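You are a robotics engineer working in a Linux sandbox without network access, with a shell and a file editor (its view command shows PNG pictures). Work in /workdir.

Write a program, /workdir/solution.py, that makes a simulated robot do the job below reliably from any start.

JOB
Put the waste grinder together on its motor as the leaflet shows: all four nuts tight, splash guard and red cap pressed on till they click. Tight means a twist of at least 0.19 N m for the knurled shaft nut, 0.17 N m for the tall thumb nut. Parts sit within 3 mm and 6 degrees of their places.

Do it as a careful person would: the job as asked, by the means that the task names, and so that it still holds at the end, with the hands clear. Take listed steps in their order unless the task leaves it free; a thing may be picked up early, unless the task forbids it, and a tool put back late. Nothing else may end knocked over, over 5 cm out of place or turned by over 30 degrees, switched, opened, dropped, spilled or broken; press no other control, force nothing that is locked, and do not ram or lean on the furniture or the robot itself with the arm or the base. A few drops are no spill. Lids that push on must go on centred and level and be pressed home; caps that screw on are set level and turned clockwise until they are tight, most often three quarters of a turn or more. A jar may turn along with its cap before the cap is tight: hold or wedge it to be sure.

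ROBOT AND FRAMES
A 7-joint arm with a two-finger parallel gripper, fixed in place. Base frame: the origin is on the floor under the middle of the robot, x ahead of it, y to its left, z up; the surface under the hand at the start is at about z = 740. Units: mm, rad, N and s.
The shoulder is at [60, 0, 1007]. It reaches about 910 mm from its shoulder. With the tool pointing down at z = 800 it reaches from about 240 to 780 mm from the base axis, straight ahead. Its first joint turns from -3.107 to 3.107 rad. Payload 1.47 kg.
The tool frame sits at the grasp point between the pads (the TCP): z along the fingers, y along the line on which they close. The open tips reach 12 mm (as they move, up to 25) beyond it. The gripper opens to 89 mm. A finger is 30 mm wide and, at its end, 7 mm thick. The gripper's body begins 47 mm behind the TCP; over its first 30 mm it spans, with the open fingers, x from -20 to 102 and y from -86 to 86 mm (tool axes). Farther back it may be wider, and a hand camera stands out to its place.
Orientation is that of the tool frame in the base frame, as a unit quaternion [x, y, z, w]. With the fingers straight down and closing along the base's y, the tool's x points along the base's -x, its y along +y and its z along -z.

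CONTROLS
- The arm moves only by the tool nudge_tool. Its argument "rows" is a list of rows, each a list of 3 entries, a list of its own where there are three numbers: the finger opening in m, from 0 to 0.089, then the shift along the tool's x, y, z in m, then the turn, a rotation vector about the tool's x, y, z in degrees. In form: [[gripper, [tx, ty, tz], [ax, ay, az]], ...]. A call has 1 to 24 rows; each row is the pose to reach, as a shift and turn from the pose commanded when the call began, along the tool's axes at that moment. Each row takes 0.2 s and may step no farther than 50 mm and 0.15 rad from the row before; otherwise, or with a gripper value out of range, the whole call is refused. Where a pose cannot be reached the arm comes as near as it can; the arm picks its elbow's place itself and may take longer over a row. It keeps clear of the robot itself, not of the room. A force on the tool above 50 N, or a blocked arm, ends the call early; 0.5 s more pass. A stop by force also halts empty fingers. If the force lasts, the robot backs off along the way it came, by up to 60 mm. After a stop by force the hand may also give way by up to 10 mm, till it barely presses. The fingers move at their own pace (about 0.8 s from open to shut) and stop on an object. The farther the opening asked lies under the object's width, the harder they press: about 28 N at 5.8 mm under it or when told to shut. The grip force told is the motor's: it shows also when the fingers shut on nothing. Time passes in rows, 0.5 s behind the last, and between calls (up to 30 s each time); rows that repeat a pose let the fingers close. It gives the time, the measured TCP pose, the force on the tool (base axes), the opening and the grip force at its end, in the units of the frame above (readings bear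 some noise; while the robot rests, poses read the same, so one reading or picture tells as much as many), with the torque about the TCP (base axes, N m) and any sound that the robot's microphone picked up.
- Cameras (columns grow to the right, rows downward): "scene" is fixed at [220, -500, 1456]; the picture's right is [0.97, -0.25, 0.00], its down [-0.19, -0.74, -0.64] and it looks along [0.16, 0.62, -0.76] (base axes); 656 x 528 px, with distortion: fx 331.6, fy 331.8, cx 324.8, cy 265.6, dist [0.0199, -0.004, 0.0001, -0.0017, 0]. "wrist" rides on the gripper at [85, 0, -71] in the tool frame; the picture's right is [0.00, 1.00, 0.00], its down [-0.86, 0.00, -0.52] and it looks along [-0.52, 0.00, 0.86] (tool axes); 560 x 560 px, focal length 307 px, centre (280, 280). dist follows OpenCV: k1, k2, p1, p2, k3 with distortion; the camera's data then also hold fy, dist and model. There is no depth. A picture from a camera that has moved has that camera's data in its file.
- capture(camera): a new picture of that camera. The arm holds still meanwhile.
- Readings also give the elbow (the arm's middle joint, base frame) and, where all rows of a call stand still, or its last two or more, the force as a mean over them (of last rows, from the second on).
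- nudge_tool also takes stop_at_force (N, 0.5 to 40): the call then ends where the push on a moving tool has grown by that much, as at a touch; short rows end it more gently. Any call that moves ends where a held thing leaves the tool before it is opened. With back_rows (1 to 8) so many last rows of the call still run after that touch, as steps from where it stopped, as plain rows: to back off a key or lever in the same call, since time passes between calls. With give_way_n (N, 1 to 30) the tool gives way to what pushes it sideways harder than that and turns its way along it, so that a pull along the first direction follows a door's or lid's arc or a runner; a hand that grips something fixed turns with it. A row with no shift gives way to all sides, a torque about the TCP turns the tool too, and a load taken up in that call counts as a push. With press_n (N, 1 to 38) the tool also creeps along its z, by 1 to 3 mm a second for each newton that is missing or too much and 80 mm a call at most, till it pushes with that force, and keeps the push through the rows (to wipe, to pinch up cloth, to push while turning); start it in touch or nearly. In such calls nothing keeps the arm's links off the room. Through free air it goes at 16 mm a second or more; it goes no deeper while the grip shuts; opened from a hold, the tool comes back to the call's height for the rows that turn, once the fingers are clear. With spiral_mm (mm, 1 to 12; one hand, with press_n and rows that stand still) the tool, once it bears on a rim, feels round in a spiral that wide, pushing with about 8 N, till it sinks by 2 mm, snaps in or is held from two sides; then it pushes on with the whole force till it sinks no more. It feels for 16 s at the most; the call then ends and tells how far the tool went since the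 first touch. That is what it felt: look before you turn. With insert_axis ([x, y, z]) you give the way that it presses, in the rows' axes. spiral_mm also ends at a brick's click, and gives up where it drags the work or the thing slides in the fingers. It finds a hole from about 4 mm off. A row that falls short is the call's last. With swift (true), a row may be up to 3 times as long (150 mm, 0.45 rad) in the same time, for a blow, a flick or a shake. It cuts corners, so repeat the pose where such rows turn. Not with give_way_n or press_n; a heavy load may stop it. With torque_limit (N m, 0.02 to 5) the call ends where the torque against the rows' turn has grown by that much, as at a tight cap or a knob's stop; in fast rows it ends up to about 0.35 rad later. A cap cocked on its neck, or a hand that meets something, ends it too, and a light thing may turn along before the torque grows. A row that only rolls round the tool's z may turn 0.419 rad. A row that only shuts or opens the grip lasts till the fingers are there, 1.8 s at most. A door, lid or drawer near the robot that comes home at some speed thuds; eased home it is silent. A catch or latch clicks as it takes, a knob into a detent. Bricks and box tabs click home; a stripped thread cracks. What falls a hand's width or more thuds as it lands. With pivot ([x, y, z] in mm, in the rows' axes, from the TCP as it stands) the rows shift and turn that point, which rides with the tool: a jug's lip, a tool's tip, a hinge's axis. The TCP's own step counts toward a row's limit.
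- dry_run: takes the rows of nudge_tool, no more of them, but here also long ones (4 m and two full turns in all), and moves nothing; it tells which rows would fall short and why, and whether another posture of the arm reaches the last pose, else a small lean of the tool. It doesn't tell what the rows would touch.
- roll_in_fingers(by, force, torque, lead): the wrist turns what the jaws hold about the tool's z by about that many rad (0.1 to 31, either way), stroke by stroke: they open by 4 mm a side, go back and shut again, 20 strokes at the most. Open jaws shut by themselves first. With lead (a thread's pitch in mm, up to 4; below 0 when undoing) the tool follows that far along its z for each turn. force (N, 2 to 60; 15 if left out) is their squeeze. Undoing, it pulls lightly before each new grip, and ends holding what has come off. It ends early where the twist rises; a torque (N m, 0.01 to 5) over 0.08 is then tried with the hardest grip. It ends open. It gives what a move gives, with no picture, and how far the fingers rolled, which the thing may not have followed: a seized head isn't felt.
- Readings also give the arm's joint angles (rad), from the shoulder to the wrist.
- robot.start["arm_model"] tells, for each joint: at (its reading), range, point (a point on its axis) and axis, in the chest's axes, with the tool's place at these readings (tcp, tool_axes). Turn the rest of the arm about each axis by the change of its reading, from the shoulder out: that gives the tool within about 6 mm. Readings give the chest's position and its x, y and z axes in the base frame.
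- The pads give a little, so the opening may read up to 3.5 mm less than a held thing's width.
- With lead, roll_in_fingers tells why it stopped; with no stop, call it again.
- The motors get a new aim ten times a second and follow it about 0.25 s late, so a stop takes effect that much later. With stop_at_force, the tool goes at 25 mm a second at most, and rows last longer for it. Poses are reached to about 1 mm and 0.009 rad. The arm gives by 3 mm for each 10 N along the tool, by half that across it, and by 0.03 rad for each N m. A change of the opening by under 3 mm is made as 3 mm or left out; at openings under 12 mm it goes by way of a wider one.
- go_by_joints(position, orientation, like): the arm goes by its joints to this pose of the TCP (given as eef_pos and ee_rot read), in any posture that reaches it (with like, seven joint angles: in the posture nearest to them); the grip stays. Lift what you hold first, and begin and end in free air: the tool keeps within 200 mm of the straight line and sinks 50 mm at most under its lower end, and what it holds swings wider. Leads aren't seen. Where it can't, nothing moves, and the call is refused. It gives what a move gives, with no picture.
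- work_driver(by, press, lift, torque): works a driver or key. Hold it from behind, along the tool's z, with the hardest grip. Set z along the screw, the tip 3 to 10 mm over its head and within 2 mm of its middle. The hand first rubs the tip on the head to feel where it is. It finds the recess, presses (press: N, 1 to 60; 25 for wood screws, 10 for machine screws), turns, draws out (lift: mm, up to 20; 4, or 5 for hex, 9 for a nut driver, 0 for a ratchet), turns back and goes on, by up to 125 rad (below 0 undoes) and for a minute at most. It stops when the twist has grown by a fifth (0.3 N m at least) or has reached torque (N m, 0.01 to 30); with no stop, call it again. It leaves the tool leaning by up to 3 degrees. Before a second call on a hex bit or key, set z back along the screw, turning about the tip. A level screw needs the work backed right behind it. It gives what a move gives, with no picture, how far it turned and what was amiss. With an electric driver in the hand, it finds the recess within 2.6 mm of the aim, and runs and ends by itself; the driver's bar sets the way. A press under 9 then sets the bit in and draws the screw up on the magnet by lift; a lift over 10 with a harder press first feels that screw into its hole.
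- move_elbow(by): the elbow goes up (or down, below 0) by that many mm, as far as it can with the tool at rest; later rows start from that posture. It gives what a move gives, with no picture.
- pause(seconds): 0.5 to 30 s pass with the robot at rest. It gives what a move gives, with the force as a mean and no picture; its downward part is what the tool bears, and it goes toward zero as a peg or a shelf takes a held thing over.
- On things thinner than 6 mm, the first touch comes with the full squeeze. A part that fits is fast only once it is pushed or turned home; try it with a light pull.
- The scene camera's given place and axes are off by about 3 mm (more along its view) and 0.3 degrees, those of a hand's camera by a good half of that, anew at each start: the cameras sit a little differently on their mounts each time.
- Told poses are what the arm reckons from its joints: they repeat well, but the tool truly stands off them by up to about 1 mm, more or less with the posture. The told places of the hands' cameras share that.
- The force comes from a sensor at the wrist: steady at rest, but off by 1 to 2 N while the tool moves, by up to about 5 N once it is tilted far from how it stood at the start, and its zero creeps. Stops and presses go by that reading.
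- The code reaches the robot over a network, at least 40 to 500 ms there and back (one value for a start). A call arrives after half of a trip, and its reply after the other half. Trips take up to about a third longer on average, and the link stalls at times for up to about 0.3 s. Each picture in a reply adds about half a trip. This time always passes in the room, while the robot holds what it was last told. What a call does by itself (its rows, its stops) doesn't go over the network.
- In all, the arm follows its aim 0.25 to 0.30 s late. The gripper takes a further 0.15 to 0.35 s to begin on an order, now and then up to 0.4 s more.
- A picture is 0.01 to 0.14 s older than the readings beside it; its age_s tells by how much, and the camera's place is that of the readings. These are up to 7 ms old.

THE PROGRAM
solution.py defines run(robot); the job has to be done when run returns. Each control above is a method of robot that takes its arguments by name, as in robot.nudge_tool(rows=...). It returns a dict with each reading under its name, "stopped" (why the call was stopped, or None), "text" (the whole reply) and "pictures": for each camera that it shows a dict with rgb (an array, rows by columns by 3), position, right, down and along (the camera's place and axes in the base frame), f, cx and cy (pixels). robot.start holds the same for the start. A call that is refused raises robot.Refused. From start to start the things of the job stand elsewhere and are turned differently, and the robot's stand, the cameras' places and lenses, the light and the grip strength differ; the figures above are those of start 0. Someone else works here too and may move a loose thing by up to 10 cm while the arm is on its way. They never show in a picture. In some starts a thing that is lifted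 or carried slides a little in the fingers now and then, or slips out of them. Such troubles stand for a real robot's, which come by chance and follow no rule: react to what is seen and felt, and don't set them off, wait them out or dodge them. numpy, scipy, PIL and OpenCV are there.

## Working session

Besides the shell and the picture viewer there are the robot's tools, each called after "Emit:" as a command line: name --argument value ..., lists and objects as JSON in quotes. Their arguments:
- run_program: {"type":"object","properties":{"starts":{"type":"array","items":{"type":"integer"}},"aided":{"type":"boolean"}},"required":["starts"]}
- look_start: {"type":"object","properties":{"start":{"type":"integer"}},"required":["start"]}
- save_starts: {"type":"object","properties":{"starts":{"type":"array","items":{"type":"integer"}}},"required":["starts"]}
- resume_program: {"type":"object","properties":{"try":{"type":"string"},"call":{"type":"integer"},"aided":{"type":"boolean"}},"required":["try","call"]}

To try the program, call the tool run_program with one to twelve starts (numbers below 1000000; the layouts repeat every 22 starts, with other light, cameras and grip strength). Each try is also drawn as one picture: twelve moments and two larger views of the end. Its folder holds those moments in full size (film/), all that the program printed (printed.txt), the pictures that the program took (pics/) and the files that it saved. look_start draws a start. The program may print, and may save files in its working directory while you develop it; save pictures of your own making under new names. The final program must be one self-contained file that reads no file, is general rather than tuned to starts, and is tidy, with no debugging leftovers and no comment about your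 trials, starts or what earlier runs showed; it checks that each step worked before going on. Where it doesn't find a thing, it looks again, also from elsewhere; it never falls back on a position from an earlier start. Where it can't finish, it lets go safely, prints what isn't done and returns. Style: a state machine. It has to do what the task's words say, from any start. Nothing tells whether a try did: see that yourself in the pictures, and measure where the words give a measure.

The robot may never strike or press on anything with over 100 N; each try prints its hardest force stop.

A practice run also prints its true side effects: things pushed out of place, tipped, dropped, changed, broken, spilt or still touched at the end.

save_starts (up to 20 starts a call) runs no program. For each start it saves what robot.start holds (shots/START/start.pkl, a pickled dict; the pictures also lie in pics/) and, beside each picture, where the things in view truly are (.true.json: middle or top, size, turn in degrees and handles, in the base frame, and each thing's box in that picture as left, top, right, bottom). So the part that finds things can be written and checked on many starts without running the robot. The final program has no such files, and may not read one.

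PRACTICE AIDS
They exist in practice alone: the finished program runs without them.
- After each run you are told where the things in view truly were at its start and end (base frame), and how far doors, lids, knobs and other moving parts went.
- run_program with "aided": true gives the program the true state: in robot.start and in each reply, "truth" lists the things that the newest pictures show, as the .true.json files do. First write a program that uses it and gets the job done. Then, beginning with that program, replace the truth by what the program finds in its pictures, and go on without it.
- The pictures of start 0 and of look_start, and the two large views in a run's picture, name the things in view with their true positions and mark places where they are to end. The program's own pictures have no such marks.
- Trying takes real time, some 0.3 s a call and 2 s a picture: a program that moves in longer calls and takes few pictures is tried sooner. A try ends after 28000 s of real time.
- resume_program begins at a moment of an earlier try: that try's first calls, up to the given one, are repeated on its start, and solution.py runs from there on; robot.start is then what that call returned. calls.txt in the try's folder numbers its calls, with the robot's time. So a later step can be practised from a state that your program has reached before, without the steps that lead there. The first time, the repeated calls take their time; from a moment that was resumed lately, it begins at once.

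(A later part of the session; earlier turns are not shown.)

```bash
cd /workdir; cat src/30_view.py src/35_find.py
```

```text
# ---------------------------------------------------------------- pictures

CAMERA = np.array([[0, -0.856, -0.517, 85.0], [1, 0, 0, 0], [0, -0.517, 0.856, -70.3], [0, 0, 0, 1]])
RAY_STEPS = np.r_[0.6, 1.3, 2:20:1.5, 20:170:4.0]


def tip_reach(opening):
    """How far the fingertips stand beyond the TCP; they swing out as the fingers close."""
    return math.sqrt(52 ** 2 - ((opening - 20) / 2) ** 2) - 26.7


def in_sight(points, solids, eye):
    """Which points the solids don't hide from `eye`."""
    rays = points[:, None] + unit(eye - points)[:, None] * RAY_STEPS[:, None]
    return np.all([solid.distance(rays).min(1) > 0.02 for solid in solids], 0)


def outline(solids, eye):
    """Points and tangents of the edges that show from `eye`."""
    points, tangents = map(np.vstack, zip(*(solid.edges(eye) for solid in solids)))
    shown = in_sight(points, solids, eye)
    return points[shown], tangents[shown]


class View:
    """A picture of the wrist camera, with the camera's pose."""

    def __init__(self, picture, opening):
        self.rgb, self.opening = picture["rgb"], opening
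        self.focus, self.centre = picture["f"], np.array([picture["cx"], picture["cy"]])
        self.told = shift(*picture["position"])
        axes = np.array([picture["right"], picture["down"], picture["along"]])
        self.told[:3, :3] = Rotation.from_matrix(axes.T).as_matrix()
        self.tool = self.told @ inv(CAMERA)
        self.smooth = cv2.GaussianBlur(self.rgb.astype(np.float32), (0, 0), 0.7)
        self.free = self.beside_fingers(opening)
        self.correct(np.eye(4))

    def correct(self, mount):
        """Sets how the camera truly sits, against where it is said to sit."""
        self.pose = self.told @ mount
        self.back, self.eye = inv(self.pose), self.pose[:3, 3]

    @cached_property
    def field(self):
        return cv2.GaussianBlur(edge_field(self.smooth, self.free), (0, 0), 1.0)

    def beside_fingers(self, opening):
        free = np.ones(self.rgb.shape[:2], np.uint8)
        free[505:] = 0
        blocks = [(15, 0, 6.5, 18, 0), (15, 0, 13, 45, 16), (18, 2, 20, 62, 40), (18, 0, 55, 85, 58)]
        for side in (1, -1):
            for half, inner, outer, far, near in blocks:
                corners = np.array([[x, side * (opening / 2 + y), tip_reach(opening) - z]
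                                    for x in (half, -half) for y in (inner, outer) for z in (far, near)])
                local = apply(inv(CAMERA), corners)
                pixels = self.centre + self.focus * local[:, :2] / local[:, 2:]
                cv2.fillConvexPoly(free, cv2.convexHull(pixels.astype(np.int32)), 0)
        return cv2.erode(free, np.ones((13, 13), np.uint8), borderValue=0)

    def beside(self, things, level):
        """The pixels in which neither the fingers nor the things hide what lies at a level over the table."""
        free = self.free.copy()
        for thing in things:
            for solid in thing.solids:
                points = apply(thing.pose, solid.edges(solid.middle)[0])
                if points[:, 2].max() > TABLE + min(level - 2, 12) and apply(self.back, points)[:, 2].min() > 10:
                    cv2.fillConvexPoly(free, cv2.convexHull(self.project(points).astype(np.int32)), 0)
        return free

    def project(self, points):
        local = points @ self.back[:3, :3].T + self.back[:3, 3]
        return self.centre + self.focus * local[..., :2] / np.maximum(local[..., 2:], 1e-3)

    def on_plane(self, pixels, z):
        """Where the pixels' rays meet the level plane at height z."""
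        pixels = np.asarray(pixels, float)
        rays = np.concatenate([(pixels - self.centre) / self.focus, np.ones(pixels.shape[:-1] + (1,))], -1)
        rays = rays @ self.pose[:3, :3].T
        return self.eye + rays * (z - self.eye[2]) / np.minimum(rays[..., 2:], -1e-3)

    @staticmethod
    def sample(image, pixels):
        pixels = np.clip(pixels, -9, 9999).astype(np.float32)
        grid = pixels.reshape(len(pixels), -1, 2)
        values = cv2.remap(image, grid[..., 0], grid[..., 1], cv2.INTER_LINEAR)
        return values.reshape(pixels.shape[:-1] + image.shape[2:])

    def colour(self, points):
        """The logarithm of the middling colour at the points, or None if few of them show."""
        pixels = self.project(points)
        pixels = pixels[self.sample(self.free, pixels) > 0]
        return np.log(np.median(self.sample(self.smooth, pixels), 0) + 3) if len(pixels) > 4 else None

    def match(self, points, tangents, window):
        """The nearest clear edge across each model edge: its pixel, its normal and its weight."""
        pixels = self.project(points)
        along = unit(self.project(points + 0.1 * tangents) - pixels)
        normals = along[:, ::-1] * [-1, 1]
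        steps = np.arange(-window - 1.5, window + 1.6, 0.5)
        probes = pixels[:, None] + normals[:, None] * steps[:, None]
        shade = sum(self.sample(self.smooth, probes + along[:, None] * k) for k in (-1.5, 0, 1.5)) / 3
        slope = np.linalg.norm(shade[:, 2:] - shade[:, :-2], axis=2) / (shade[:, 1:-1].mean(2) + 25)
        left, middle, right, steps = slope[:, :-2], slope[:, 1:-1], slope[:, 2:], steps[2:-2]
        merit = np.sqrt(middle) * (middle >= left) * (middle > right) * np.exp(-0.5 * (steps / (0.6 * window)) ** 2)
        best = np.arange(len(points)), merit.argmax(1)
        left, middle, right = left[best], middle[best], right[best]
        offset = steps[best[1]] + np.clip(0.25 * (left - right) / np.minimum(left - 2 * middle + right, -1e-6), -1, 1)
        weights = np.clip((middle - 0.02) / 0.08, 0, 1) * (merit[best] > 0)
        return pixels + normals * offset[:, None], normals, weights

    def edges_of(self, thing, others=()):
        """The thing's edges that this picture can show, in its own frame."""
        if not self.sample(self.free, self.project(thing.skin)).any():
            return np.zeros((2, 0, 3))
        points, tangents = outline(thing.solids, apply(inv(thing.pose), self.eye[None])[0])
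        placed = apply(thing.pose, points)
        shown = self.sample(self.free, self.project(placed)) > 0
        middle, size = thing.bounds
        for other in others:
            centre, radius = other.bounds
            if np.linalg.norm(np.cross(centre - middle, unit(self.eye - middle))) > radius + size or not shown.any():
                continue
            back = inv(other.pose)
            shown[shown] = in_sight(apply(back, placed[shown]), other.solids, apply(back, self.eye[None])[0])
        return points[shown], tangents[shown]


# ---------------------------------------------------------------- fitting models to pictures

LEVEL = np.eye(4)
ON_TABLE = (30, 30, 0.03, 1e-4, 1e-4, 0.5)
MOUNT_SLACK = (1.5, 1.5, 1.5, 0.004, 0.004, 0.004)


def fit(thing, views, slack=ON_TABLE, window=8.0, others=(), axes=LEVEL, mount=None):
    """The thing, moved till its edges lie on those in the views, with the share of them that match.

    `slack` tells how far it may shift along and turn about `axes`. With `mount`, the camera's seat is
    fitted as well, in place.
    """
    if thing.kind in ROUND and not thing.lying and axes is LEVEL:
        slack = (*slack[:5], 1e-4)
    frame = axes.copy()
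    frame[:3, 3] = thing.bounds[0]
    prior = np.r_[slack, MOUNT_SLACK if mount is not None else [1e-6] * 6] ** -2.0 * 0.3
    moved, seat = Thing(thing.kind, thing.pose, 0.0), np.zeros(6) if mount is None else untwist(mount)
    total, edges = np.r_[np.zeros(6), seat], []
    for k, width in enumerate(np.r_[np.geomspace(window, 1.5, 6), 1.5]):
        for view in views if mount is not None else ():
            view.correct(mount)
        if k in (0, 3):
            edges = [(view, *view.edges_of(moved, others)) for view in views]
            edges = [each for each in edges if len(each[1]) > 5]
        if not edges:
            return moved
        slopes, misses, weights = map(np.concatenate, zip(*(misfit(*each, moved.pose, frame, width) for each in edges)))
        step = np.zeros(12)
        for _ in range(4):
            trust = weights / (1 + ((misses + slopes @ step) / (0.3 * width)) ** 2)
            step = -np.linalg.solve(slopes.T @ (slopes * trust[:, None]) + np.diag(prior),
                                    slopes.T @ (trust * misses) + prior * total)
        total += step
        moved.pose = frame @ twist(total[:6]) @ inv(frame) @ thing.pose
        if mount is not None:
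            mount[:] = twist(total[6:])
    moved.score = float(np.mean(weights * np.exp(-0.5 * (misses / 0.8) ** 2)))
    moved.seen = len(weights)
    return moved


def misfit(view, points, tangents, pose, frame, window):
    """How each edge point's miss changes with the thing's and the camera's pose; the misses; their weights."""
    points = apply(pose, points)
    found, normals, weights = view.match(points, tangents @ pose[:3, :3].T, window)
    local = apply(view.back, points)
    depth = np.maximum(local[:, 2:], 1.0)
    pull = np.c_[normals, -(normals * local[:, :2]).sum(1, keepdims=True) / depth] * view.focus / depth
    turned = pull @ view.pose[:3, :3].T @ frame[:3, :3]
    slopes = np.c_[turned, np.cross(apply(inv(frame), points), turned), -pull, -np.cross(local, pull)]
    return slopes, ((view.project(points) - found) * normals).sum(1), weights


# ---------------------------------------------------------------- finding things

ABOVE = np.array([0, 0, 1e4])


def hoop(radius, z):
    return np.c_[radius * np.cos(circle(12)), radius * np.sin(circle(12)), np.full(12, z)]


@dataclass
class Look:
    """What marks a kind: its edges at `level`, tried in `yaws`, then all its edges in `spins`.

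    Each of its `paints` pairs points on it with limits for their lightness, redness and yellowness against the table.
    """
    level: float
    paints: list
    yaws: tuple = (0.0,)
    spins: tuple = (0.0,)
    rest: np.ndarray = field(default_factory=lambda: np.eye(4))


STEEL = (-9, 9), (-0.3, 0.03), (-0.35, 0.03)
SLATE = (-9, 0.2), (-0.3, -0.04), (-0.4, -0.05)
BLACK = (-9, -0.25), (-0.25, 0.15), (-0.35, 0.12)
WHITE = (0.03, 9), (-0.25, 0.05), (-0.3, 0.05)
BRASS = (-9, 9), (-0.2, 0.4), (0.15, 9)
WOOD = (-1, 0.5), (0.02, 0.3), (0.04, 0.4)
BLUE = (-9, 9), (-9, -0.25), (-9, -0.28)
RED = (-9, 9), (0.27, 9), (-0.3, 0.25)
LOOKS = {
    "motor": Look(RIM, [], spins=circle(240)),
    "hopper": Look(81.5, [(hoop(52, 48), SLATE)], spins=circle(180)),
    "plate": Look(4, [(hoop(22, 4), STEEL)], spins=circle(90)[:45]),
    "ring": Look(40, []),
    "guard": Look(14.7, [(hoop(34, 14.7), BLACK)]),
    "holder": Look(8.5, [(hoop(14, 8.5) * [4, 1, 1], WOOD)], circle(90)[:45]),
    "thumb nut": Look(11, [(np.linspace([0, 0, 4], [0, 0, 28], 12), BRASS), (hoop(5, 47), BLACK)],
                      circle(32), rest=LYING),
    "seal": Look(9, [(hoop(10.5, 9), BLUE)]),
    "cap": Look(18.6, [(hoop(6, 18.6), RED)]),
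    "shaft nut": Look(16, [(hoop(8.5, 16), BLACK)]),
    "spacer": Look(10, [(hoop(8.6, 10), WHITE)]),
    "lug": Look(11, [(np.vstack([hoop(6, 11), np.linspace([7, 0, 11], [14, 0, 11], 6)]), BRASS)], circle(20)),
}


def edge_field(image, valid):
    """Each pixel's edge as the cosine and sine of twice its direction, scaled by its clearness."""
    gx, gy = cv2.Sobel(image, -1, 1, 0) / 8, cv2.Sobel(image, -1, 0, 1) / 8
    field = np.dstack([(gy * gy - gx * gx).sum(2), -2 * (gx * gy).sum(2)])
    size = np.linalg.norm(field, axis=2) + 1e-6
    clear = np.clip((np.sqrt(size) / (image.mean(2) + 25) - 0.015) / 0.06, 0, 1) * valid
    return field * (clear / size)[..., None].astype(np.float32)


def doubled(directions):
    x, y = np.moveaxis(unit(directions), -1, 0)
    return np.stack([x * x - y * y, 2 * x * y], -1)


def stencil(kind, yaw, grain):
    """A kernel that answers the kind's edges in a plan view."""
    look = LOOKS[kind]
    pose = rz(yaw) @ look.rest
    solids = SOLIDS[kind] if len(look.spins) == 1 else [s for s in SOLIDS[kind] if not s.middle[:2].any()]
    points, tangents = outline(solids, apply(inv(pose), ABOVE[None])[0])
    points, tangents = apply(pose, points), tangents @ pose[:3, :3].T
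    keep = (np.abs(points[:, 2] - look.level) < (16 if kind == "thumb nut" else 0.5)) & (np.abs(tangents[:, 2]) < 0.8)
    cells = np.round(points[keep, :2] / grain).astype(int)
    half = np.abs(cells).max()
    kernel = np.zeros((2 * half + 1, 2 * half + 1, 2), np.float32)
    np.add.at(kernel, (cells[:, 1] + half, cells[:, 0] + half), doubled(tangents[keep, :2]) / keep.sum())
    return kernel


def seeds(views, kind, middle, reach, others=()):
    """Poses within `reach` of `middle` at which the kind's stencil answers most in the merged views, best first."""
    look = LOOKS[kind]
    grain = max((views[0].eye[2] - TABLE - look.level) / views[0].focus, 0.9) * (1.4 if kind == "holder" else 1)
    steps = np.arange(-reach - 70, reach + 70, grain)
    plane = np.stack(np.broadcast_arrays(*np.meshgrid(middle[0] + steps, middle[1] + steps), TABLE + look.level), -1)
    fields, counts = 0, 0
    for view in views:
        pixels = view.project(plane)
        valid = view.sample(view.beside(others, look.level), pixels) > 0
        fields, counts = fields + edge_field(view.sample(view.smooth, pixels), valid), counts + valid
    merged = (fields / (counts + 0.3)[..., None]).astype(np.float32)
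    answers = np.array([sum(cv2.filter2D(merged[..., k], -1, kernel[..., k]) for k in (0, 1))
                        for kernel in (stencil(kind, yaw, grain) for yaw in look.yaws)])
    best = answers.max(0) * (np.abs(plane[..., :2] - middle[:2]).max(-1) < reach)
    rows, columns = np.nonzero((best > 0.15) & (best >= cv2.dilate(best, np.ones((11, 11)))))
    for _, i, j in sorted(zip(best[rows, columns], rows, columns), reverse=True)[:300]:
        yield shift(*plane[i, j, :2], TABLE) @ rz(look.yaws[answers[:, i, j].argmax()]) @ look.rest


def likeliest(views, kind, poses, eye=ABOVE):
    """Of many poses, the one at which the kind's edges, as they show from `eye`, lie best on those in the views."""
    points, tangents = outline(SOLIDS[kind], eye)
    answers = 0
    for view in views:
        pixels = view.project(apply(poses, points))
        along = view.project(apply(poses, points + 0.1 * tangents)) - pixels
        answers += (view.sample(view.field, pixels) * doubled(along)).sum((1, 2))
    return poses[answers.argmax()]


def painted(thing, views):
    """Whether the thing has its kind's colours in a good share of the views that show it."""
    middle, size = thing.bounds
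    around = hoop(size + 8, TABLE) + middle * [1, 1, 0]
    for points, limits in LOOKS[thing.kind].paints:
        pairs = [(view.colour(apply(thing.pose, points)), view.colour(around)) for view in views]
        ratios = [own - table for own, table in pairs if own is not None and table is not None]
        low, high = np.transpose(limits)
        votes = [np.all((low < tint) & (tint < high)) for tint in (np.r_[r.mean(), -np.diff(r)] for r in ratios)]
        if not votes or np.mean(votes) < 0.3:
            return False
    return True


def fit_lying(thing, views, others=()):
    """A thumb nut that lies flat, or with one end on something where that matches clearly better."""
    middle = (thing.pose @ shift(z=27))[:2, 3]
    axes, fits = rz(thing.heading), []
    for tilt in np.radians([82, 70, 96, 110]):
        guess = Thing(thing.kind, shift(*middle) @ axes @ ry(tilt) @ shift(z=-27))
        guess.pose = shift(z=TABLE - guess.skin[:, 2].min()) @ guess.pose
        fits.append(fit(guess, views, (20, 20, 1, 1e-4, 0.1, 0.3) if fits else ON_TABLE, 5, others, axes))
    best = max(fits, key=lambda each: each.score)
    return best if best.score > fits[0].score + 0.06 and best.leaning else fits[0]


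def refit(thing, views, others=(), window=5):
    """The thing, fitted anew on what it rests on."""
    if thing.lying:
        return fit_lying(thing, views, others)
    turns = circle(4) if thing.kind == "lug" else [0]
    return max((fit(Thing(thing.kind, thing.pose @ rz(turn)), views, window=window, others=others) for turn in turns),
               key=lambda each: each.score)


def candidates(views, kind, middle, reach, count, others=(), allowed=lambda thing: True):
    """The kind, fitted at its best seeds that have its colours; best first."""
    def likely(pose):
        return allowed(Thing(kind, pose)) and painted(Thing(kind, pose), views)

    found = []
    for pose in islice(filter(likely, seeds(views, kind, middle, reach, others)), count):
        if len(LOOKS[kind].spins) > 1:
            pose = fit(Thing(kind, pose), views, (9, 9, 0.03, 1e-4, 1e-4, 1e-4), 3, others).pose
            pose = likeliest(views, kind, pose @ rz(LOOKS[kind].spins))
        found.append(refit(Thing(kind, pose), views, others, 3))
    return sorted(found, key=lambda each: -each.score)


def find_leaflet(views, bench):
    x, y, yaw = (each.ravel() for each in np.meshgrid(
        np.arange(160, 270, 4.0), np.arange(-170, 130, 4.0), np.radians(np.arange(-7, 7.1, 1))))
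    pose = likeliest(views, "leaflet", bench @ shift(x, y) @ rz(yaw), np.array([-1e4, 0, 1e4]))
    return fit(Thing("leaflet", pose), views, window=4)


def gauge_motor(views, rough):
    """The motor and the camera's seat on the hand, from views all round it."""
    rims = [pose for view in views for pose in islice(seeds([view], "motor", rough[:3, 3], 25), 1)]
    centred = shift(*np.mean([pose - rough for pose in rims or [rough]], 0)[:3, 3]) @ rough
    fits = []
    for turn in EARS:
        motor, mount = Thing("motor", centred @ rz(turn)), np.eye(4)
        for window in (12, 6, 3):
            motor = fit(motor, views, window=window, mount=mount)
        fits.append((motor, mount))
    return max(fits, key=lambda each: each[0].score)
```

```bash
cd /workdir; cat src/40_arm.py src/50_plan.py src/60_hand.py src/70_look.py
```

```text
# ---------------------------------------------------------------- the arm's shape and reach

SHOULDER = np.array([60.0, 0.0, 1007.0])
UPPER_ARM, FOREARM, HAND = (52.5, 0.0, 293.0), (-77.5, 0.0, 342.5), (-76.0, 0.0, 246.8)
JOINT_LIMITS = np.array([[-3.0, -1.95, -3.0, 0.0, -2.9, -1.6, -3.15], [3.0, 2.0, 3.0, 3.1, 2.9, 3.05, 3.15]])
STRETCH, FAR = 645.0, 40.0
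COLUMN = Tube(100, 0, 1090, 0, SHOULDER[0])


def chain(joints):
    """Elbow, wrist and tool poses for joint angles."""
    q = np.moveaxis(joints, -1, 0)
    elbow = shift(*SHOULDER) @ rz(q[0]) @ ry(q[1]) @ rz(q[2]) @ shift(*UPPER_ARM)
    wrist = elbow @ ry(q[3]) @ shift(*FOREARM)
    return elbow, wrist, wrist @ rz(q[4]) @ ry(q[5]) @ shift(*HAND) @ rz(q[6] + math.pi)


def posture(tools):
    """Elbow-up joint angles for tool poses, the wrist's place from the shoulder, and whether they work."""
    upper, fore = np.linalg.norm(UPPER_ARM), np.linalg.norm(FOREARM)
    upper_skew, fore_skew = math.atan2(UPPER_ARM[0], UPPER_ARM[2]), math.atan2(FOREARM[0], FOREARM[2])
    target, axis = tools[..., :3, 3] - SHOULDER, tools[..., :3, 2]
    inward = -target * [1, 1, 0]
    side = unit(inward - axis * (inward * axis).sum(-1, keepdims=True))
    for _ in range(14):
        wrist = target - HAND[2] * axis - HAND[0] * side
        q1 = np.arctan2(wrist[..., 1], wrist[..., 0])
        bend = np.arccos(np.clip(((wrist ** 2).sum(-1) - upper ** 2 - fore ** 2) / (2 * upper * fore), -1, 1))
        q2 = (np.arctan2(np.hypot(wrist[..., 0], wrist[..., 1]), wrist[..., 2]) - upper_skew
              - np.arctan2(fore * np.sin(bend), upper + fore * np.cos(bend)))
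        q4 = bend + upper_skew - fore_skew
        forearm = rz(q1) @ ry(q2 + q4)
        rest = np.swapaxes(forearm[..., :3, :3], -1, -2) @ tools[..., :3, :3]
        q5 = np.arctan2(rest[..., 1, 2], rest[..., 0, 2])
        q6 = np.arccos(np.clip(rest[..., 2, 2], -1, 1))
        side = unit(side + (forearm @ rz(q5) @ ry(q6))[..., :3, 0])
    q7 = np.arctan2(-rest[..., 2, 1], rest[..., 2, 0])
    joints = np.stack([q1, q2, 0 * q1, q4, q5, q6, q7], -1)
    good = np.all((joints > JOINT_LIMITS[0]) & (joints < JOINT_LIMITS[1]), -1) & (q6 > 0.3) & (np.abs(q5) < 1.9)
    good &= np.linalg.norm(wrist, axis=-1) < STRETCH + 0.5
    good &= np.linalg.norm(chain(joints)[2][..., :3, 3] - tools[..., :3, 3], axis=-1) < 2
    return joints, wrist, good


def drawn_in(tools):
    """The poses, shifted toward the shoulder as far as they are out of reach."""
    tools = np.array(tools)
    for _ in range(2):
        wrist = posture(tools)[1]
        spare = np.hypot(wrist[..., 0], wrist[..., 1]) - np.sqrt(np.maximum(STRETCH ** 2 - wrist[..., 2] ** 2, 0))
        tools[..., :3, 3] -= unit(wrist * [1, 1, 0]) * np.maximum(spare, 0)[..., None]
    return tools


def hand_balls(opening):
    """Balls (x, y, z, radius) that stand for the fingers, the gripper and its camera, in the tool frame."""
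    tip, balls = tip_reach(opening), []
    for side in (1, -1):
        for back, faces in ((0, (0, 7)), (8, (0, 7)), (16, (0, 13)), (28, (0, 13)), (42, (0, 16))):
            balls += [(x, side * (opening / 2 + y), tip - back, 0) for x in (-15, -7.5, 0, 7.5, 15) for y in faces]
        for out, z in ((16, tip - 54), (26, -48), (27, -62)):
            balls += [(x, side * (opening / 2 + out), z, 17) for x in (-7, 7)]
        balls += [(x, side * 33, z, 24) for x, z in ((0, -68), (-6, -90), (6, -90), (-14, -118), (14, -118))]
        balls += [(-44, side * 12, z, 20) for z in (-108, -130)]
    balls += [(0, 0, -68, 24), (0, 0, -95, 32), (91, 0, -81, 25), (66, 0, -96, 14), (44, 0, -108, 14)]
    balls += [(0, 0, z, 47) for z in (-150, -180, -210, -245)]
    return np.array(balls, float)


def clearances(tools, joints, balls, obstacles):
    """For each pose, the room that the hand and the forearm leave to the table and to each obstacle."""
    elbow, wrist, _ = chain(joints)
    ends = [elbow[..., :3, 3], wrist[..., :3, 3], tools[..., :3, 3] - HAND[2] * tools[..., :3, 2]]
    links = np.stack([a + (b - a) * t for a, b in zip(ends, ends[1:]) for t in (0, 0.25, 0.5, 0.75)], -2)
    hand = apply(tools, balls[:, :3])
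    points = np.concatenate([hand, links], -2)
    radii = np.broadcast_to(np.r_[balls[:, 3], [72.0] * 4, [58.0] * 4], points.shape[:-1])
    rooms = [(points[..., 2] - TABLE - radii).min(-1), (COLUMN.distance(hand) - balls[:, 3]).min(-1)]
    for thing in obstacles:
        middle, size = thing.bounds
        near = ((points - middle) ** 2).sum(-1) < (radii + size + FAR) ** 2
        gaps = np.full(near.shape, FAR)
        gaps[near] = thing.distance(points[near]) - radii[near]
        rooms.append(gaps.min(-1))
    return np.stack(rooms, -1)


# ---------------------------------------------------------------- the arm's controls

def line(start, end, stride=45.0, swing=0.14):
    """Evenly spaced poses on the straight way from `start` (left out) to `end`."""
    step = untwist(inv(start) @ end)
    count = max(1, math.ceil(np.linalg.norm(step[:3]) / stride), math.ceil(np.linalg.norm(step[3:]) / swing))
    return [start @ twist(step * k / count) for k in range(1, count + 1)]


class Arm:
    """Turns absolute poses into the robot's relative rows; keeps the readings and the commanded pose."""

    def __init__(self, robot):
        self.robot = robot
        self.jaw = 89.0
        self.mount = np.eye(4)
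        self.clicks = 0
        self.read(robot.start)
        self.aim = self.pose

    def read(self, reply):
        self.pose = shift(*reply["eef_pos"])
        self.pose[:3, :3] = Rotation.from_quat(reply["ee_rot"]).as_matrix()
        self.force, self.moment = np.array(reply["contact_force"]), np.array(reply["moment"])
        self.opening, self.joints = reply["opening"], np.array(reply["joint angles"])
        self.squeeze, self.stopped = reply["grasp_force"], reply["stopped"]
        self.clicks += any(sound in str(reply.get("heard")) for sound in ("snap", "click"))

    def follow(self, poses, jaw=None, **options):
        """Goes through the poses, a row each; returns why it stopped early, or None."""
        self.jaw = self.jaw if jaw is None else float(np.clip(jaw, 0, 89))
        for first in range(0, len(poses), 20):
            batch = poses[first:first + 20]
            steps = [untwist(inv(self.aim) @ pose) for pose in batch]
            rows = [[self.jaw / 1000, (s[:3] / 1000).tolist(), np.degrees(s[3:]).tolist()] for s in steps]
            self.read(self.robot.nudge_tool(rows=rows, **options))
            self.aim = self.pose if self.stopped or "press_n" in options else batch[-1]
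            if self.stopped:
                break
        return self.stopped

    def move(self, pose, stride=45.0, **options):
        return self.follow(line(self.aim, pose, stride), **options)

    def rise(self, height, **options):
        return self.move(shift(z=height) @ self.aim, **options)

    def set_jaw(self, opening):
        self.follow([self.aim], jaw=opening)

    def trace(self, marks, **options):
        """Goes in straight lines from mark to mark."""
        return self.follow([pose for a, b in zip([self.aim, *marks], marks) for pose in line(a, b)], **options)

    def swing(self, pose):
        """Goes by the joints to a pose in the elbow-up posture; by rows where the robot finds no way."""
        joints, turn = posture(pose)[0], Rotation.from_matrix(pose[:3, :3])
        try:
            self.read(self.robot.go_by_joints(
                position=pose[:3, 3].tolist(), orientation=turn.as_quat().tolist(), like=joints.tolist()))
        except self.robot.Refused:
            return self.trace([*chain(np.linspace(self.joints, joints, 9)[1:-1])[2], pose])
        self.aim = self.pose if self.stopped else pose
        return self.stopped

    def picture(self):
        view = View(self.robot.capture(camera="wrist")["pictures"]["wrist"], self.opening)
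        view.correct(self.mount)
        return view


# ---------------------------------------------------------------- planning grips

@dataclass
class Hold:
    """How a kind is gripped: the pads meet it at `level`, `aside` from its axis, and reach `bite` lower.

    The fingers come down `gap` wider than its `width`, rolled by `roll` round its axis, and go to the opening `shut`.
    """
    width: float
    level: float
    bite: float
    gap: float = 16.0
    aside: float = 0.0
    shut: float = 0.0
    roll: float = 0.0


HOLDS = {
    "seal": Hold(30, 5.5, 3.5, shut=28), "spacer": Hold(22, 6, 4), "plate": Hold(26, 11.5, 5, 12),
    "lug": Hold(16, 6.5, 4.5, 14), "shaft nut": Hold(25.6, 10, 6), "ring": Hold(5, 33, 7, 17, 54.5),
    "hopper": Hold(79, 75, 6.5, 10), "thumb nut": Hold(25, 48, 5), "guard": Hold(29, 9, 6, 14, 30.5),
    "cap": Hold(22, 12, 6.5),
}
LYING_HOLDS = [Hold(25, 46.8, 9.5)] + [Hold(25, 46.8, 5, 11, roll=roll) for roll in (0, 0.26, -0.26)]
LUG_BY_ENDS = Hold(24.6, 6.5, 4.5, 14, 4.3)
GUARD_PRESS = Hold(70, 14.7, 0.01, 0)
LEANS = np.radians([0, 8, -8, 16, -16, 23, -23, 30, -30, 38])
ALL_LEANS = np.radians(np.arange(-46, 61, 2))
RISES = np.array([0, 8, 17, 27, 40, 55, 75, 100, 125, 150, 175, 200, 230])
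RELEASE_GAP = 10.0


def ways_to_hold(thing, thorough):
    """Each hold for the thing, with the headings and side steps at which it applies."""
    hold, along, across = HOLDS[thing.kind], thing.heading + circle(2), thing.heading + TURN / 4
    if thing.lying:
        return [(hold, along, [0]) for hold in LYING_HOLDS]
    if thing.kind == "lug":
        return [(hold, along, [0]), (LUG_BY_ENDS, [across], [-LUG_BY_ENDS.aside]),
                (LUG_BY_ENDS, [across + math.pi], [LUG_BY_ENDS.aside])]
    if thorough:
        return [(replace(hold, gap=10), circle(180), {hold.aside, -hold.aside})]
    return [(hold, thing.heading + circle(24), {hold.aside, -hold.aside})]


def grips(thing, hold, headings, asides, leans):
    """Tool poses that take the thing, upright or leaning on a corner of the pads."""
    heading, lean, aside = (each.ravel() for each in np.meshgrid(headings, leans, list(asides)))
    slope, side = np.tan(np.abs(lean)) + 1e-9, np.where(lean < 0, -1, 1)
    behind = (np.minimum(30 * np.cos(lean), hold.bite / slope) - hold.bite * slope) / 2
    corner = shift(*(thing.pose @ shift(z=hold.level))[:3, 3]) @ rz(heading) @ shift(-side * behind, aside, -hold.bite)
    tools = corner @ facing(0, lean) @ shift(15 * side, 0, -tip_reach(hold.width))
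    return thing.pose @ rz(hold.roll) @ inv(thing.pose) @ tools


def turned(tools, centre, angle):
    """The tool poses, turned clockwise about the plumb line through `centre`."""
    foot = shift(*np.moveaxis(centre, -1, 0))
    return foot @ rz(-np.asarray(angle)) @ inv(foot) @ tools


def effort(tools, opening, obstacles, straight, sweep=0.0):
    """The cost of coming down to each tool pose: infinite where the arm can't, more where it leans or is cramped.

    The last `straight` mm must be plumb, and there must be room to turn by `sweep` either way.
    """
    shape, tools = tools.shape[:-2], tools.reshape(-1, 4, 4)
    _, first, back = np.unique(np.round(tools[:, :3] * [20, 20, 20, 1]).reshape(-1, 12) + 0.0, True, True, axis=0)
    tools, balls = tools[first], hand_balls(opening)
    joints, wrist, good = posture(tools)
    good &= posture(shift(z=straight) @ tools)[2] & (tools[:, 2, 2] < -0.1)
    lean, roll = np.arccos(np.clip(-tools[:, 2, 2], -1, 1)), np.abs(joints[:, 6])
    stretch = np.exp((np.minimum(np.linalg.norm(wrist, axis=-1), 700) - STRETCH) / 12)
    strain = 4 * lean + stretch + 0.3 * joints[:, 4] ** 2 + 0.1 * roll ** 2 + 6 * (roll > 2.98)
    rough, cost = np.full((2, len(tools)), np.inf)
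    rough[good] = strain[good] + cramp(clearances(tools[good], joints[good], balls, obstacles))
    best = np.argsort(rough)[:min(500, np.isfinite(rough).sum())]
    ways = drawn_in(shift(z=RISES) @ tools[best, None])
    for angle in (sweep, -sweep) if sweep else ():
        ways = np.concatenate([ways, turned(tools[best], (tools[best] @ shift(z=20))[:, :3, 3], angle)[:, None]], 1)
    way_joints, _, reached = posture(ways)
    smooth = reached.all(1) & np.all(np.abs(way_joints - joints[best, None]) < 1.5, (1, 2))
    cost[best] = np.where(smooth, strain[best] + cramp(clearances(ways, way_joints, balls, obstacles).min(1)), np.inf)
    return cost[back.ravel()].reshape(shape)


def cramp(rooms):
    """The cost of leaving so little room to the obstacles; the first of them is the table."""
    return np.where(rooms.min(-1) > 1, (8 * np.exp(-np.maximum(rooms[..., 1:], 0) / 4)).sum(-1), np.inf)


# ---------------------------------------------------------------- the leaflet

@dataclass
class Step:
    """A kind's seats in the frame of what it goes `on`; it comes down plumb from `drop` mm above them.

    It first bears `proud` mm over its seat, and is left to rest, screwed to a `twist` (N m) or pressed till it clicks.
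    """
    kind: str
    on: str
    seats: np.ndarray
    drop: float
    proud: float = 0.0
    twist: float = 0.0
    clicks: bool = False


ANY_TURN = rz(circle(24))
LEAFLET = [
    Step("seal", "motor", shift(z=FLOOR) @ ANY_TURN, 55),
    Step("spacer", "motor", shift(z=111) @ ANY_TURN, 45),
    Step("plate", "motor", shift(z=121) @ rz(TURN / 4 + circle(2)), 35),
    *[Step("lug", "plate", rz([side]) @ shift(PIN_CIRCLE, 0, 4), 22) for side in circle(2)],
    Step("shaft nut", "motor", shift(z=137.5) @ ANY_TURN, 22, 8.5, twist=0.19),
    Step("ring", "motor", shift(z=FLOOR) @ ANY_TURN, 55),
    Step("hopper", "motor", shift(z=[RIM]), 48),
    *[Step("thumb nut", "motor", shift(x, y, 119.5) @ ANY_TURN, 27, 7.5, twist=0.17) for x, y in STUDS],
    Step("guard", "hopper", shift(z=73.6) @ ANY_TURN, 20, 1.0, clicks=True),
    Step("cap", "hopper", shift(0, -INLET_CIRCLE, 59.7) @ ANY_TURN, 22, 1.3, clicks=True),
]
STAND_UP = Step("thumb nut", "holder", (PEGS[:, None] @ ANY_TURN).reshape(-1, 4, 4), 24)


@dataclass
class Move:
    """A part's way from where it is to a goal."""
    thing: Thing
    step: Step
    hold: Hold
    tool: np.ndarray
    goal: np.ndarray
    cost: float


def cheapest(moves):
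    return min(filter(None, moves), key=lambda move: move.cost, default=None)


def plan_move(thing, step, goals, obstacles, extras=0.0):
    """The cheapest grip and goal, of goals that cost `extras` more; None if no grip serves both ends."""
    moves, aside = [], step.on == "table"
    for hold, headings, asides in ways_to_hold(thing, aside):
        tools = grips(thing, hold, headings, asides, ALL_LEANS if aside else LEANS)
        taking = effort(tools, hold.width + hold.gap, obstacles + [thing], 15) + 3 * (hold is LUG_BY_ENDS)
        best = [k for k in np.argsort(taking)[:24 if aside else None] if np.isfinite(taking[k])]
        if best:
            ends = goals[None] @ inv(thing.pose) @ tools[best, None]
            putting = effort(ends, min(hold.width + RELEASE_GAP, 89), obstacles, step.drop, 0.4 * bool(step.twist))
            costs = taking[best, None] + putting + extras
            grip, goal = np.unravel_index(costs.argmin(), costs.shape)
            moves.append(Move(thing, step, hold, tools[best[grip]], goals[goal], costs[grip, goal]))
    return cheapest(move for move in moves if np.isfinite(move.cost))


def free_places(thing, bench, obstacles, heading):
    """Roomy places on the table within easy reach, in all turns, and how far each is turned from `heading`."""
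    size = thing.bounds[1]
    spots = bench @ shift(*(each.ravel() for each in np.meshgrid(np.arange(size - 225, 130, 15), np.arange(-320, 260, 15))))
    points = spots[:, :3, 3]
    room = np.min([other.distance(points + [0, 0, 6]) for other in obstacles], 0) - size
    merit = (np.minimum(room, 40) + 0.3 * np.minimum(np.linalg.norm(points - bench[:3, 3], axis=1), 190)
             - 0.08 * np.abs(np.linalg.norm((points - SHOULDER)[:, :2], axis=1) - 480))
    chosen = [k for k in np.argsort(-merit) if room[k] > 8][:24:6]
    turns = circle(24)
    goals = shift(*points[chosen].T)[:, None] @ rz(heading + turns) @ LOOKS[thing.kind].rest
    askew = np.abs(wrap(turns)) * (thing.lying or thing.kind not in ROUND)
    return goals.reshape(-1, 4, 4), (4 * askew - 0.1 * merit[chosen, None]).ravel()


# ---------------------------------------------------------------- moving about

class Mover:
    """Moves the hand, and what it holds, clear of the things that are known."""

    def __init__(self, robot):
        self.arm = Arm(robot)
        self.loose, self.built, self.room = [], [], []
        self.held = None

    @property
    def obstacles(self):
        return self.loose + self.built + self.room

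    def carried(self, tool=None):
        """The held part as it stands with the tool there, or where it is now."""
        return Thing(self.held.kind, (self.arm.pose if tool is None else tool) @ self.held.pose)

    def balls(self):
        balls = hand_balls(self.arm.opening)
        return np.vstack([balls, load_balls(self.held, np.eye(4))]) if self.held else balls

    def headroom(self, tool):
        """How far the tool must rise to pass over everything."""
        balls = self.balls()
        sky = max([TABLE + SHAFT_TOP] + [thing.skin[:, 2].max() for thing in self.built]) + 30
        return max(sky - (apply(tool, balls[:, :3])[:, 2] - balls[:, 3]).min(), 0)

    def climb(self, tool, start, end, **options):
        """Goes up or down over a tool pose, from one height over it to another."""
        heights = np.linspace(start, end, 2 + int(abs(end - start) / 25))
        return self.arm.trace(drawn_in(shift(z=heights[1:]) @ tool), **options)

    def lift(self):
        height = self.headroom(self.arm.aim)
        if height > 3 and self.climb(self.arm.aim, 0, height):
            raise Trouble(f"stopped while lifting: {self.arm.stopped}")

    def way_is_clear(self, poses):
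        marks = posture(np.array(poses))[0]
        joints = np.vstack([np.linspace(a, b, 25) for a, b in zip(marks, marks[1:])])
        rooms = clearances(chain(joints)[2], joints, self.balls(), self.obstacles).min(1)
        return rooms.min() > min(12, rooms[0] - 1, rooms[-1] - 1)

    def travel(self, pose):
        """Lifts the hand and takes it to a pose in free air."""
        self.lift()
        ends = [self.arm.aim, pose]
        inner = [drawn_back(end) for end in ends]
        for route in ([pose], [inner[0], pose], [inner[1], pose], inner + [pose]):
            if self.way_is_clear(ends[:1] + route):
                break
        for mark in route:
            joints = np.array([posture(self.arm.aim)[0], posture(mark)[0]])
            legs = 1 + int(abs(joints[1, 0] - joints[0, 0]) / 0.9)
            for leg in list(chain(np.linspace(*joints, legs + 1)[1:-1])[2]) + [mark]:
                if self.arm.swing(leg):
                    raise Trouble(f"stopped on the way: {self.arm.stopped}")

    def arrive(self, tool, height):
        """Takes the hand over a tool pose, no lower than `height`; returns how high over it the hand is."""
        height = max(height, self.headroom(tool))
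        self.travel(drawn_in(shift(z=height) @ tool))
        return height


def drawn_back(tool):
    """The pose, nearer to the shoulder and higher."""
    out = (tool[:3, 3] - SHOULDER) * [1, 1, 0]
    step = unit(out) * (400 - np.linalg.norm(out)) + [0, 0, max(1070 - tool[2, 3], 0)]
    return shift(*step) @ tool


# ---------------------------------------------------------------- looking round

LOOKOUTS = [(-170, -220), (-170, 130), (50, 130), (50, -170), (-130, -40), (150, -40), (150, -300), (-40, 220)]


def outward(point):
    return math.atan2(point[1] - SHOULDER[1], point[0] - SHOULDER[0])


class Looker(Mover):
    """Finds the bench and keeps track of the things on it."""

    def draw_in(self):
        """Brings the hand near the shoulder, where no wall is, and the elbow up."""
        self.home = shift(*SHOULDER) @ rz(outward(self.arm.pose[:3, 3])) @ shift(270, 0, 150)
        self.arm.move(shift(*(self.home - self.arm.pose)[:3, 3]) @ self.arm.pose)
        self.arm.swing(self.home @ facing(0))

    def spot_motor(self, lean):
        """The likeliest motor in pictures from near the shoulder."""
        found = []
        for heading in (0, 0.75, -0.75):
            self.arm.swing(self.home @ shift(60, 0, 60) @ facing(heading, lean))
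            view = self.arm.picture()
            found += candidates(view, "motor", lambda point: 250 < np.hypot(*(point - SHOULDER)[:2]) < 850, 4)
        return max((each for each in found if each.seen > 300), key=lambda each: each.score, default=None)

    def measure_motor(self, motor):
        """The motor, measured from three sides; this also shows how the camera sits on the hand."""
        over = drawn_in(shift(*motor.pose[:2, 3], TABLE + 205) @ facing(outward(motor.pose[:3, 3])))
        views = []
        for roll in (-2.1, 0, 2.1):
            self.travel(over @ rz(roll))
            views.append(self.arm.picture())
        motor = Thing("motor", likeliest(views, "motor", motor.pose @ rz(LOOKS["motor"].spins)))
        self.arm.mount = np.eye(4)
        for window in (12, 3):
            motor = fit(motor, views, window=window, mount=self.arm.mount)
        return motor

    def look_down(self, x, y):
        """A picture from high over a place in the bench frame."""
        point = (self.bench @ shift(x, y))[:3, 3]
        eye = shift(*SHOULDER[:2], TABLE + 390) @ rz(outward(point)) @ shift(max(np.hypot(*(point - SHOULDER)[:2]), 380))
        tool = eye @ facing(0, 0.54)
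        self.travel(drawn_in(shift(*(eye - tool @ CAMERA)[:3, 3]) @ tool))
        return self.arm.picture()
```

```bash
cd /workdir; cat dev/e3.py; cat tmp/t15.py; cat dev/lib.py dev/aid.py dev/data.py; cat build.sh; ls runs | tail -5; ls runs | wc -l
```

```text
import pickle
np.set_printoptions(precision=2,suppress=True,linewidth=170)
LOG=open('log.txt','w')
def log(*a): print(*a,file=LOG,flush=True)
def U(P): return untwist(P)*[1,1,1,57.3,57.3,57.3]
class Dev(Mover):
    def __init__(s,robot):
        super().__init__(robot); s.robot=robot; s.n=0; s.ims=[]
        rd=s.arm.read
        def read(r):
            rd(r); s.n+=1
            ex=[l for l in r['text'].splitlines() if l.split(':')[0] not in('t','eef_pos','ee_rot','contact_force','moment','opening','grasp_force','joint angles','elbow','chest position','chest axes','mean force','joints allow a turn about the tool\'s z of') and 'truth' not in l[:8]]
            if ex: log('      >',s.n,' | '.join(ex)[:400])
        s.arm.read=read
    def pic(s): s.n+=1; return s.arm.picture()
    def truth(s):
        s.n+=2
        T=[]
        for c in('scene','wrist'):
            for t in s.robot.capture(camera=c)['truth']:
                if not any(t['centre']==u['centre'] for u in T): T.append(t)
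        return [x for x in map(from_truth,T) if x]
    def show(s,v,things,txt,**k):
        s.ims.append(label(drawn(v,things,others=things,**k),f'{s.n} {txt}')); sheet(s.ims,'sheet.png',6)
    def st(s,txt):
        a=s.arm; log('   ',s.n,txt,'F',a.force,'M',a.moment,'open',a.opening,'grip',a.reply['grasp_force'],'err',U(inv(a.aim)@a.pose))
    def start(s):
        a=s.arm
        p=a.pose[:3,3]-SHOULDER; az=math.atan2(p[1],p[0])
        home=shift(*SHOULDER)@rz(az)@shift(270,0,150)
        near=a.pose.copy(); near[:3,3]=home[:3,3]; a.move(near); a.swing(home@facing(0))
        a.swing(shift(*SHOULDER)@rz(az*.7)@shift(400,0,200)@facing(0,.7))
        T=s.truth(); m=[t for t in T if t.kind=='motor'][0]
        s.loose=[t for t in T if t is not m]; s.built=[m]; s.room=[Thing('room',m.pose)]
        d=m.pose[:3,3]-SHOULDER; T=drawn_in(shift(*m.pose[:2,3],945)@facing(math.atan2(d[1],d[0]))); V=[]
        for k in(-2.1,0,2.1): s.travel(T@rz(k)); V.append(s.pic())
        m=fit(m,V,mount=a.mount); m=fit(m,V,window=3,mount=a.mount); s.built=[m]; s.B=m.pose
        log('motor',U(m.pose),'mount',U(a.mount),[t.kind for t in s.loose])
    def again(s,opening):
        a=s.arm; a.set_jaw(opening); a.rise(100); a.set_jaw(89)
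        a.swing(shift(380,0,1200)@facing(0,.6))
        T=s.truth(); a.swing(shift(380,-150,1200)@facing(-.3,.5)); T+=[t for t in s.truth() if min(apart(t.pose,u.pose)+(t.kind!=u.kind)*9 for u in T)>5]; m=[t for t in T if t.kind=='motor'][0]
        s.loose=[t for t in T if t is not m and t.pose[2,3]<800]; on=[t for t in T if t.pose[2,3]>800]; s.built=[m]+on; s.room=[Thing('room',m.pose),Thing('leaflet',m.pose@shift(187.5,47)),Thing('easel',m.pose@shift(187.5,47))]
        a.mount=twist(np.r_[.13,.13,-.29,np.radians([-.28,.24,.15])])
        s.travel(shift(*m.pose[:2,3],1000)@facing(0)); m=fit(m,[s.pic()],slack=(3,3,.05,1e-4,1e-4,.05),others=on); s.built[0]=m; s.B=m.pose
        log('motor',U(m.pose),[t.kind for t in s.loose],[t.kind for t in on])
    def lying(s,t):
        c=t.bounds[0]*0+(t.pose@shift(z=26.8))[:3,3]; d=c-SHOULDER
        s.travel(drawn_in(shift(c[0],c[1],945)@facing(math.atan2(d[1],d[0])))); v=s.pic()
        F=[fit(Thing(t.kind,shift(*c)@rz(h)@ry(1.433)@shift(z=-26.8)),[v],slack=(9,9,.05,1e-4,1e-4,.3),window=5) for h in circle(16)]
        f=max(F,key=lambda f:f.score); t.pose=f.pose; s.show(v,[f],'lying %.2f'%f.score)
    def screw(s,tool,goal,pitch=1.25):
        a=s.arm; C=shift(*goal[:3,3]); T=shift(z=a.pose[2,3]-tool[2,3]-.5)@tool; z0=a.pose[2,3]
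        def at(ang,done): return shift(z=-pitch*done/TURN)@C@rz(-ang)@inv(C)@T
        lo,hi=max(-1.5,-2.8-a.joints[6]),min(1.5,2.8-a.joints[6]); x=0; done=0; w=HOLDS[s.held.kind].width+9
        for k in range(24):
            a.follow([at(y,done+y-x) for y in np.linspace(x,hi,11)[1:]],torque_limit=.15); s.st('turn dz %.2f done %.1f'%(a.pose[2,3]-z0,done/TURN)) if k%3==0 or a.stopped else 0
            st=a.stopped; done+=(wrap(heading_of(T)-heading_of(a.pose)) if st else hi)-x; a.set_jaw(w); x=lo
            a.swing(at(lo,done)) if st else a.follow([at(y,done) for y in np.linspace(hi,lo,9)[1:]]); a.set_jaw(0)
            if st: break
        a.follow([at(lo+.08*i,done) for i in range(1,14)],torque_limit=.5); s.st('tight %.2f turns'%(done/TURN))
    def pick(s,t,planner):
        a=s.arm
        for k in range(3):
            s.loose.remove(t); m=planner(t); s.loose.append(t); hold=hold_of(t)
            log(t.kind,'plan',m.cost,'lean',np.degrees(np.arcsin(m.tool[2,0])),'j',posture(m.tool)[0])
            a.set_jaw(hold.width+hold.gap)
            h=s.arrive(m.tool,50); 
            s.climb(m.tool,h,35,stop_at_force=8); s.st('pre')
            u=min([x for x in s.truth() if x.kind==t.kind],key=lambda x:apart(x.pose,t.pose))
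            if apart(u.pose,t.pose)>5 and not t.lying: log('MOVED'); t.pose=u.pose; continue
            break
        v=s.pic(); f=fit(t,[v],slack=ON_TABLE if not t.lying else (9,9,.05,.003,.003,.2),window=8); log('   fit',U(inv(t.pose)@f.pose),f.score); s.show(v,[f],'pre %.2f'%f.score)
        G=inv(t.pose)@m.tool; tool=f.pose@G
        if t.kind not in('lug','plate','hopper') and not t.lying: f.pose=shift(*(f.pose-t.pose)[:3,3])@t.pose; tool=f.pose@G
        a.move(shift(z=35)@tool); a.move(tool,stop_at_force=6); s.st('down')
        a.set_jaw(0); s.st('shut')
        v=s.pic(); g=fit(f,[v],slack=(2,2,.03,1e-4,1e-4,.05),window=5); log('   fit shut',U(inv(f.pose)@g.pose),g.score); s.show(v,[g],'shut %.2f'%g.score)
        if t.kind not in('lug','plate','hopper') and not t.lying: g.pose=shift(*(g.pose-f.pose)[:3,3])@f.pose
        s.loose.remove(t); s.held=Thing(t.kind,inv(a.pose)@g.pose); log('   held',U(s.held.pose)[:3])
        s.lift(); s.st('lifted')
        return m
    def hover(s,goal,straight,target):
        a=s.arm; tool=goal@inv(s.held.pose)
        h=s.arrive(tool,straight); s.climb(tool,h,straight,stop_at_force=8); s.st('hover')
        v=s.pic(); c=s.carried(); f=fit(c,[v],slack=(2,.3,.5,.01,.05,.01),axes=a.pose,window=5)
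        b=fit(target,[v],slack=(2,2,.3,1e-4,1e-4,.01),window=4,others=s.built[1:]+[f])
        log('   in hand',U(inv(c.pose)@f.pose),f.score,'target',U(inv(target.pose)@b.pose),b.score,b.seen); s.show(v,[f,b],'hover')
        yaw=rz(0) if c.kind in('lug','plate','hopper') else rz(-heading_of(inv(c.pose)@f.pose))
        s.held.pose=inv(a.pose)@shift(*(f.pose-c.pose)[:3,3])@c.pose
        goal=shift(*(b.pose-target.pose)[:2,3],0)@goal
        tool=goal@inv(s.held.pose); a.move(shift(z=straight)@tool); s.st('aligned')
        return tool,goal
    def lower(s,tool,goal,force=5):
        a=s.arm; a.move(shift(z=-3)@tool,stop_at_force=force); s.st('lowered'); e=U(inv(goal)@s.carried().pose); log('   seat',e); return e[2]
    def release(s):
        a=s.arm; c=s.carried(); a.set_jaw(HOLDS[c.kind].width+RELEASE_GAP); s.st('opened'); s.held=None
        s.climb(a.aim,0,40); v=s.pic(); f=fit(c,[v],slack=(2,2,2,.02,.02,.05),others=s.built); log('   after',U(inv(s.B)@f.pose),f.score); s.show(v,[f],'after',size=130)
        return f
    def step(s,kind,goals,straight,sweep=0.,t=None):
        t=t or [x for x in s.loose if x.kind==kind][0]
        m=s.pick(t,lambda t:plan_move(t,goals,0,s.obstacles,straight,sweep))
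        tool,goal=s.hover(m.goal,straight,s.built[0]); z=s.lower(tool,goal)
        return tool,goal,z
    def put(s,kind,goals,straight):
        tool,goal,z=s.step(kind,goals,straight)
        if z>1.5:
            a=s.arm; a.follow([a.aim]*2,press_n=12,spiral_mm=3,insert_axis=list(-a.aim[2,:3])); s.st('spiral'); log('   seat',U(inv(goal)@s.carried().pose))
        f=s.release(); s.built.append(f); return f
ANY=rz(circle(24))
exec(open('/workdir/dev/lib.py').read())
for s in map(int,sys.argv[1:]):
    W=pickle.load(open(f'tmp/world{s}.pkl','rb')); B=W[0].pose
    T=[x for x in map(from_truth,LAY[s%22]) if x and x.kind not in('thumb nut','motor','holder')]+[w for w in W if w.kind in('thumb nut','holder') and w.score>.4]
    room=[W[1],Thing('easel',W[1].pose),Thing('room',B)]; built=[W[0]]; out=[]; t0=time.time()
    def f(m): return '%s%d/%.0f'%(m.step.on[0].upper()+'e'*(m.hold is LUG_BY_ENDS)+'r'*bool(m.hold.roll),round(math.degrees(math.asin(m.tool[2,0]))),m.cost)
    def base(st): return [b for b in built+T if b.kind==st.on][0].pose
    for st in LEAFLET:
        o=[]
        for k in range(5):
            things=[t for t in T if t.kind==st.kind]
            if not things: o.append('none'); break
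            def obs(t): return [x for x in T if x is not t]+built+room
            def park(t):
                g,e=free_places(t,B,obs(t),outward(t.pose[:3,3])+math.pi if t.lying else heading_of(base(st)@st.seats[0]))
                return plan_move(t,Step(t.kind,'table',g,20),g,obs(t),e)
            m=cheapest(plan_move(t,st,base(st)@st.seats,obs(t)) for t in things if not t.lying) or cheapest(plan_move(t,STAND_UP,base(STAND_UP)@STAND_UP.seats,obs(t)) for t in things if t.lying) or cheapest(map(park,things))
            if not m: o.append('--'); T.remove(things[0]); built.append(Thing(st.kind,base(st)@st.seats[0])); break
            o.append(f(m)); m.thing.pose=m.goal
            if m.step is st: T.remove(m.thing); built.append(m.thing); break
        if len(o)>1 or not m or m.cost>9 or abs(m.tool[2,0])>.2: out.append(st.kind[:3]+':'+','.join(o).replace(',M0/3','').replace(',M0/2',''))
    print(s%22,' '.join(out),'%.0fs'%(time.time()-t0))
import glob,pickle,sys,time
exec(''.join(open(f).read() for f in sorted(glob.glob('/workdir/src/*.py'))))
exec(open('/workdir/dev/aid.py').read())
np.set_printoptions(precision=2,suppress=True,linewidth=170)
LAY=pickle.load(open('/workdir/tmp/lay.pkl','rb'))

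NAMES={'grinder motor':'motor','shaft seal':'seal','shaft spacer':'spacer','spinning plate':'plate','swivel lug':'lug','knurled shaft nut':'shaft nut','grind ring':'ring','grinder hopper':'hopper','tall thumb nut':'thumb nut','splash guard':'guard','inlet cap':'cap','nut holder':'holder'}
def from_truth(t):
    k=NAMES.get(t['name'])
    if not k: return None
    yaw=math.radians(t['yaw']); P=shift(t['centre'][0],t['centre'][1],t['foot_top_z'][0] if k!='thumb nut' else t['centre'][2])
    if k=='motor': P=P@rz(yaw+TURN/4)@shift(-14.5)
    elif k=='hopper': P=P@rz(yaw+TURN/4)@shift(-7.5)
    elif k=='lug': P=P@rz(yaw)@shift(-4.5)
    elif k=='thumb nut': P=P@rz(yaw)@ry(math.radians(t['tilt']))@shift(0,0,-26.8)
    else: P=P@rz(yaw)
    return Thing(k,P)
def drawn(view,things,size=None,N=280,others=(),focus=None):
    uv=[view.project(apply(t.pose,view.edges_of(t,[o for o in others if o is not t])[0])) for t in things]
    allp=np.vstack(uv+[np.zeros((0,2))])
    if size=='all' or not len(allp): c=np.array([280,280]);h=280
    else: c=(allp.max(0)+allp.min(0))/2; h=size or (allp.max(0)-allp.min(0)).max()/2+12
    s=N/2/h; A=np.array([[s,0,N/2-c[0]*s],[0,s,N/2-c[1]*s]])
    im=cv2.warpAffine(view.rgb[...,::-1].copy(),A,(N,N),flags=cv2.INTER_CUBIC); im=(255*(im/255.)**.7).astype(np.uint8)
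    for k,U in enumerate(uv):
        for p in U: cv2.circle(im,tuple(map(int,(A@[*p,1])*16)),10,[(0,255,0),(255,0,255),(0,255,255),(255,255,0)][k%4],-1,cv2.LINE_AA,4)
    return im
def sheet(ims,out,cols=5):
    ims=list(ims)
    while len(ims)%cols: ims.append(ims[0]*0)
    cv2.imwrite(out,np.vstack([np.hstack(ims[i:i+cols]) for i in range(0,len(ims),cols)]))
def label(im,s):
    cv2.putText(im,s,(3,13),0,.42,(0,0,0),3); cv2.putText(im,s,(3,13),0,.42,(0,255,255),1); return im
GAUGE=pickle.load(open('/workdir/tmp/gauge.pkl','rb'))
def load(start):
    f=(glob.glob(f'/workdir/runs/022_start{start}/survey.pkl')+glob.glob(f'/workdir/runs/021_start{start}/survey.pkl'))[0]
    pics,mount,motor,s0,s1=pickle.load(open(f,'rb'))
    V=[View(p,o) for p,o,t in pics]
    for v in V: v.correct(GAUGE[start][1])
    T=[x for x in map(from_truth,LAY[start%22]) if x]
    return V,GAUGE[start][0],T,(s0,s1,mount)
#!/bin/sh
cd /workdir; cat src/*.py "$@" > solution.py
022_start38
022_start39
022_start40
022_start41
022_start42
49
```

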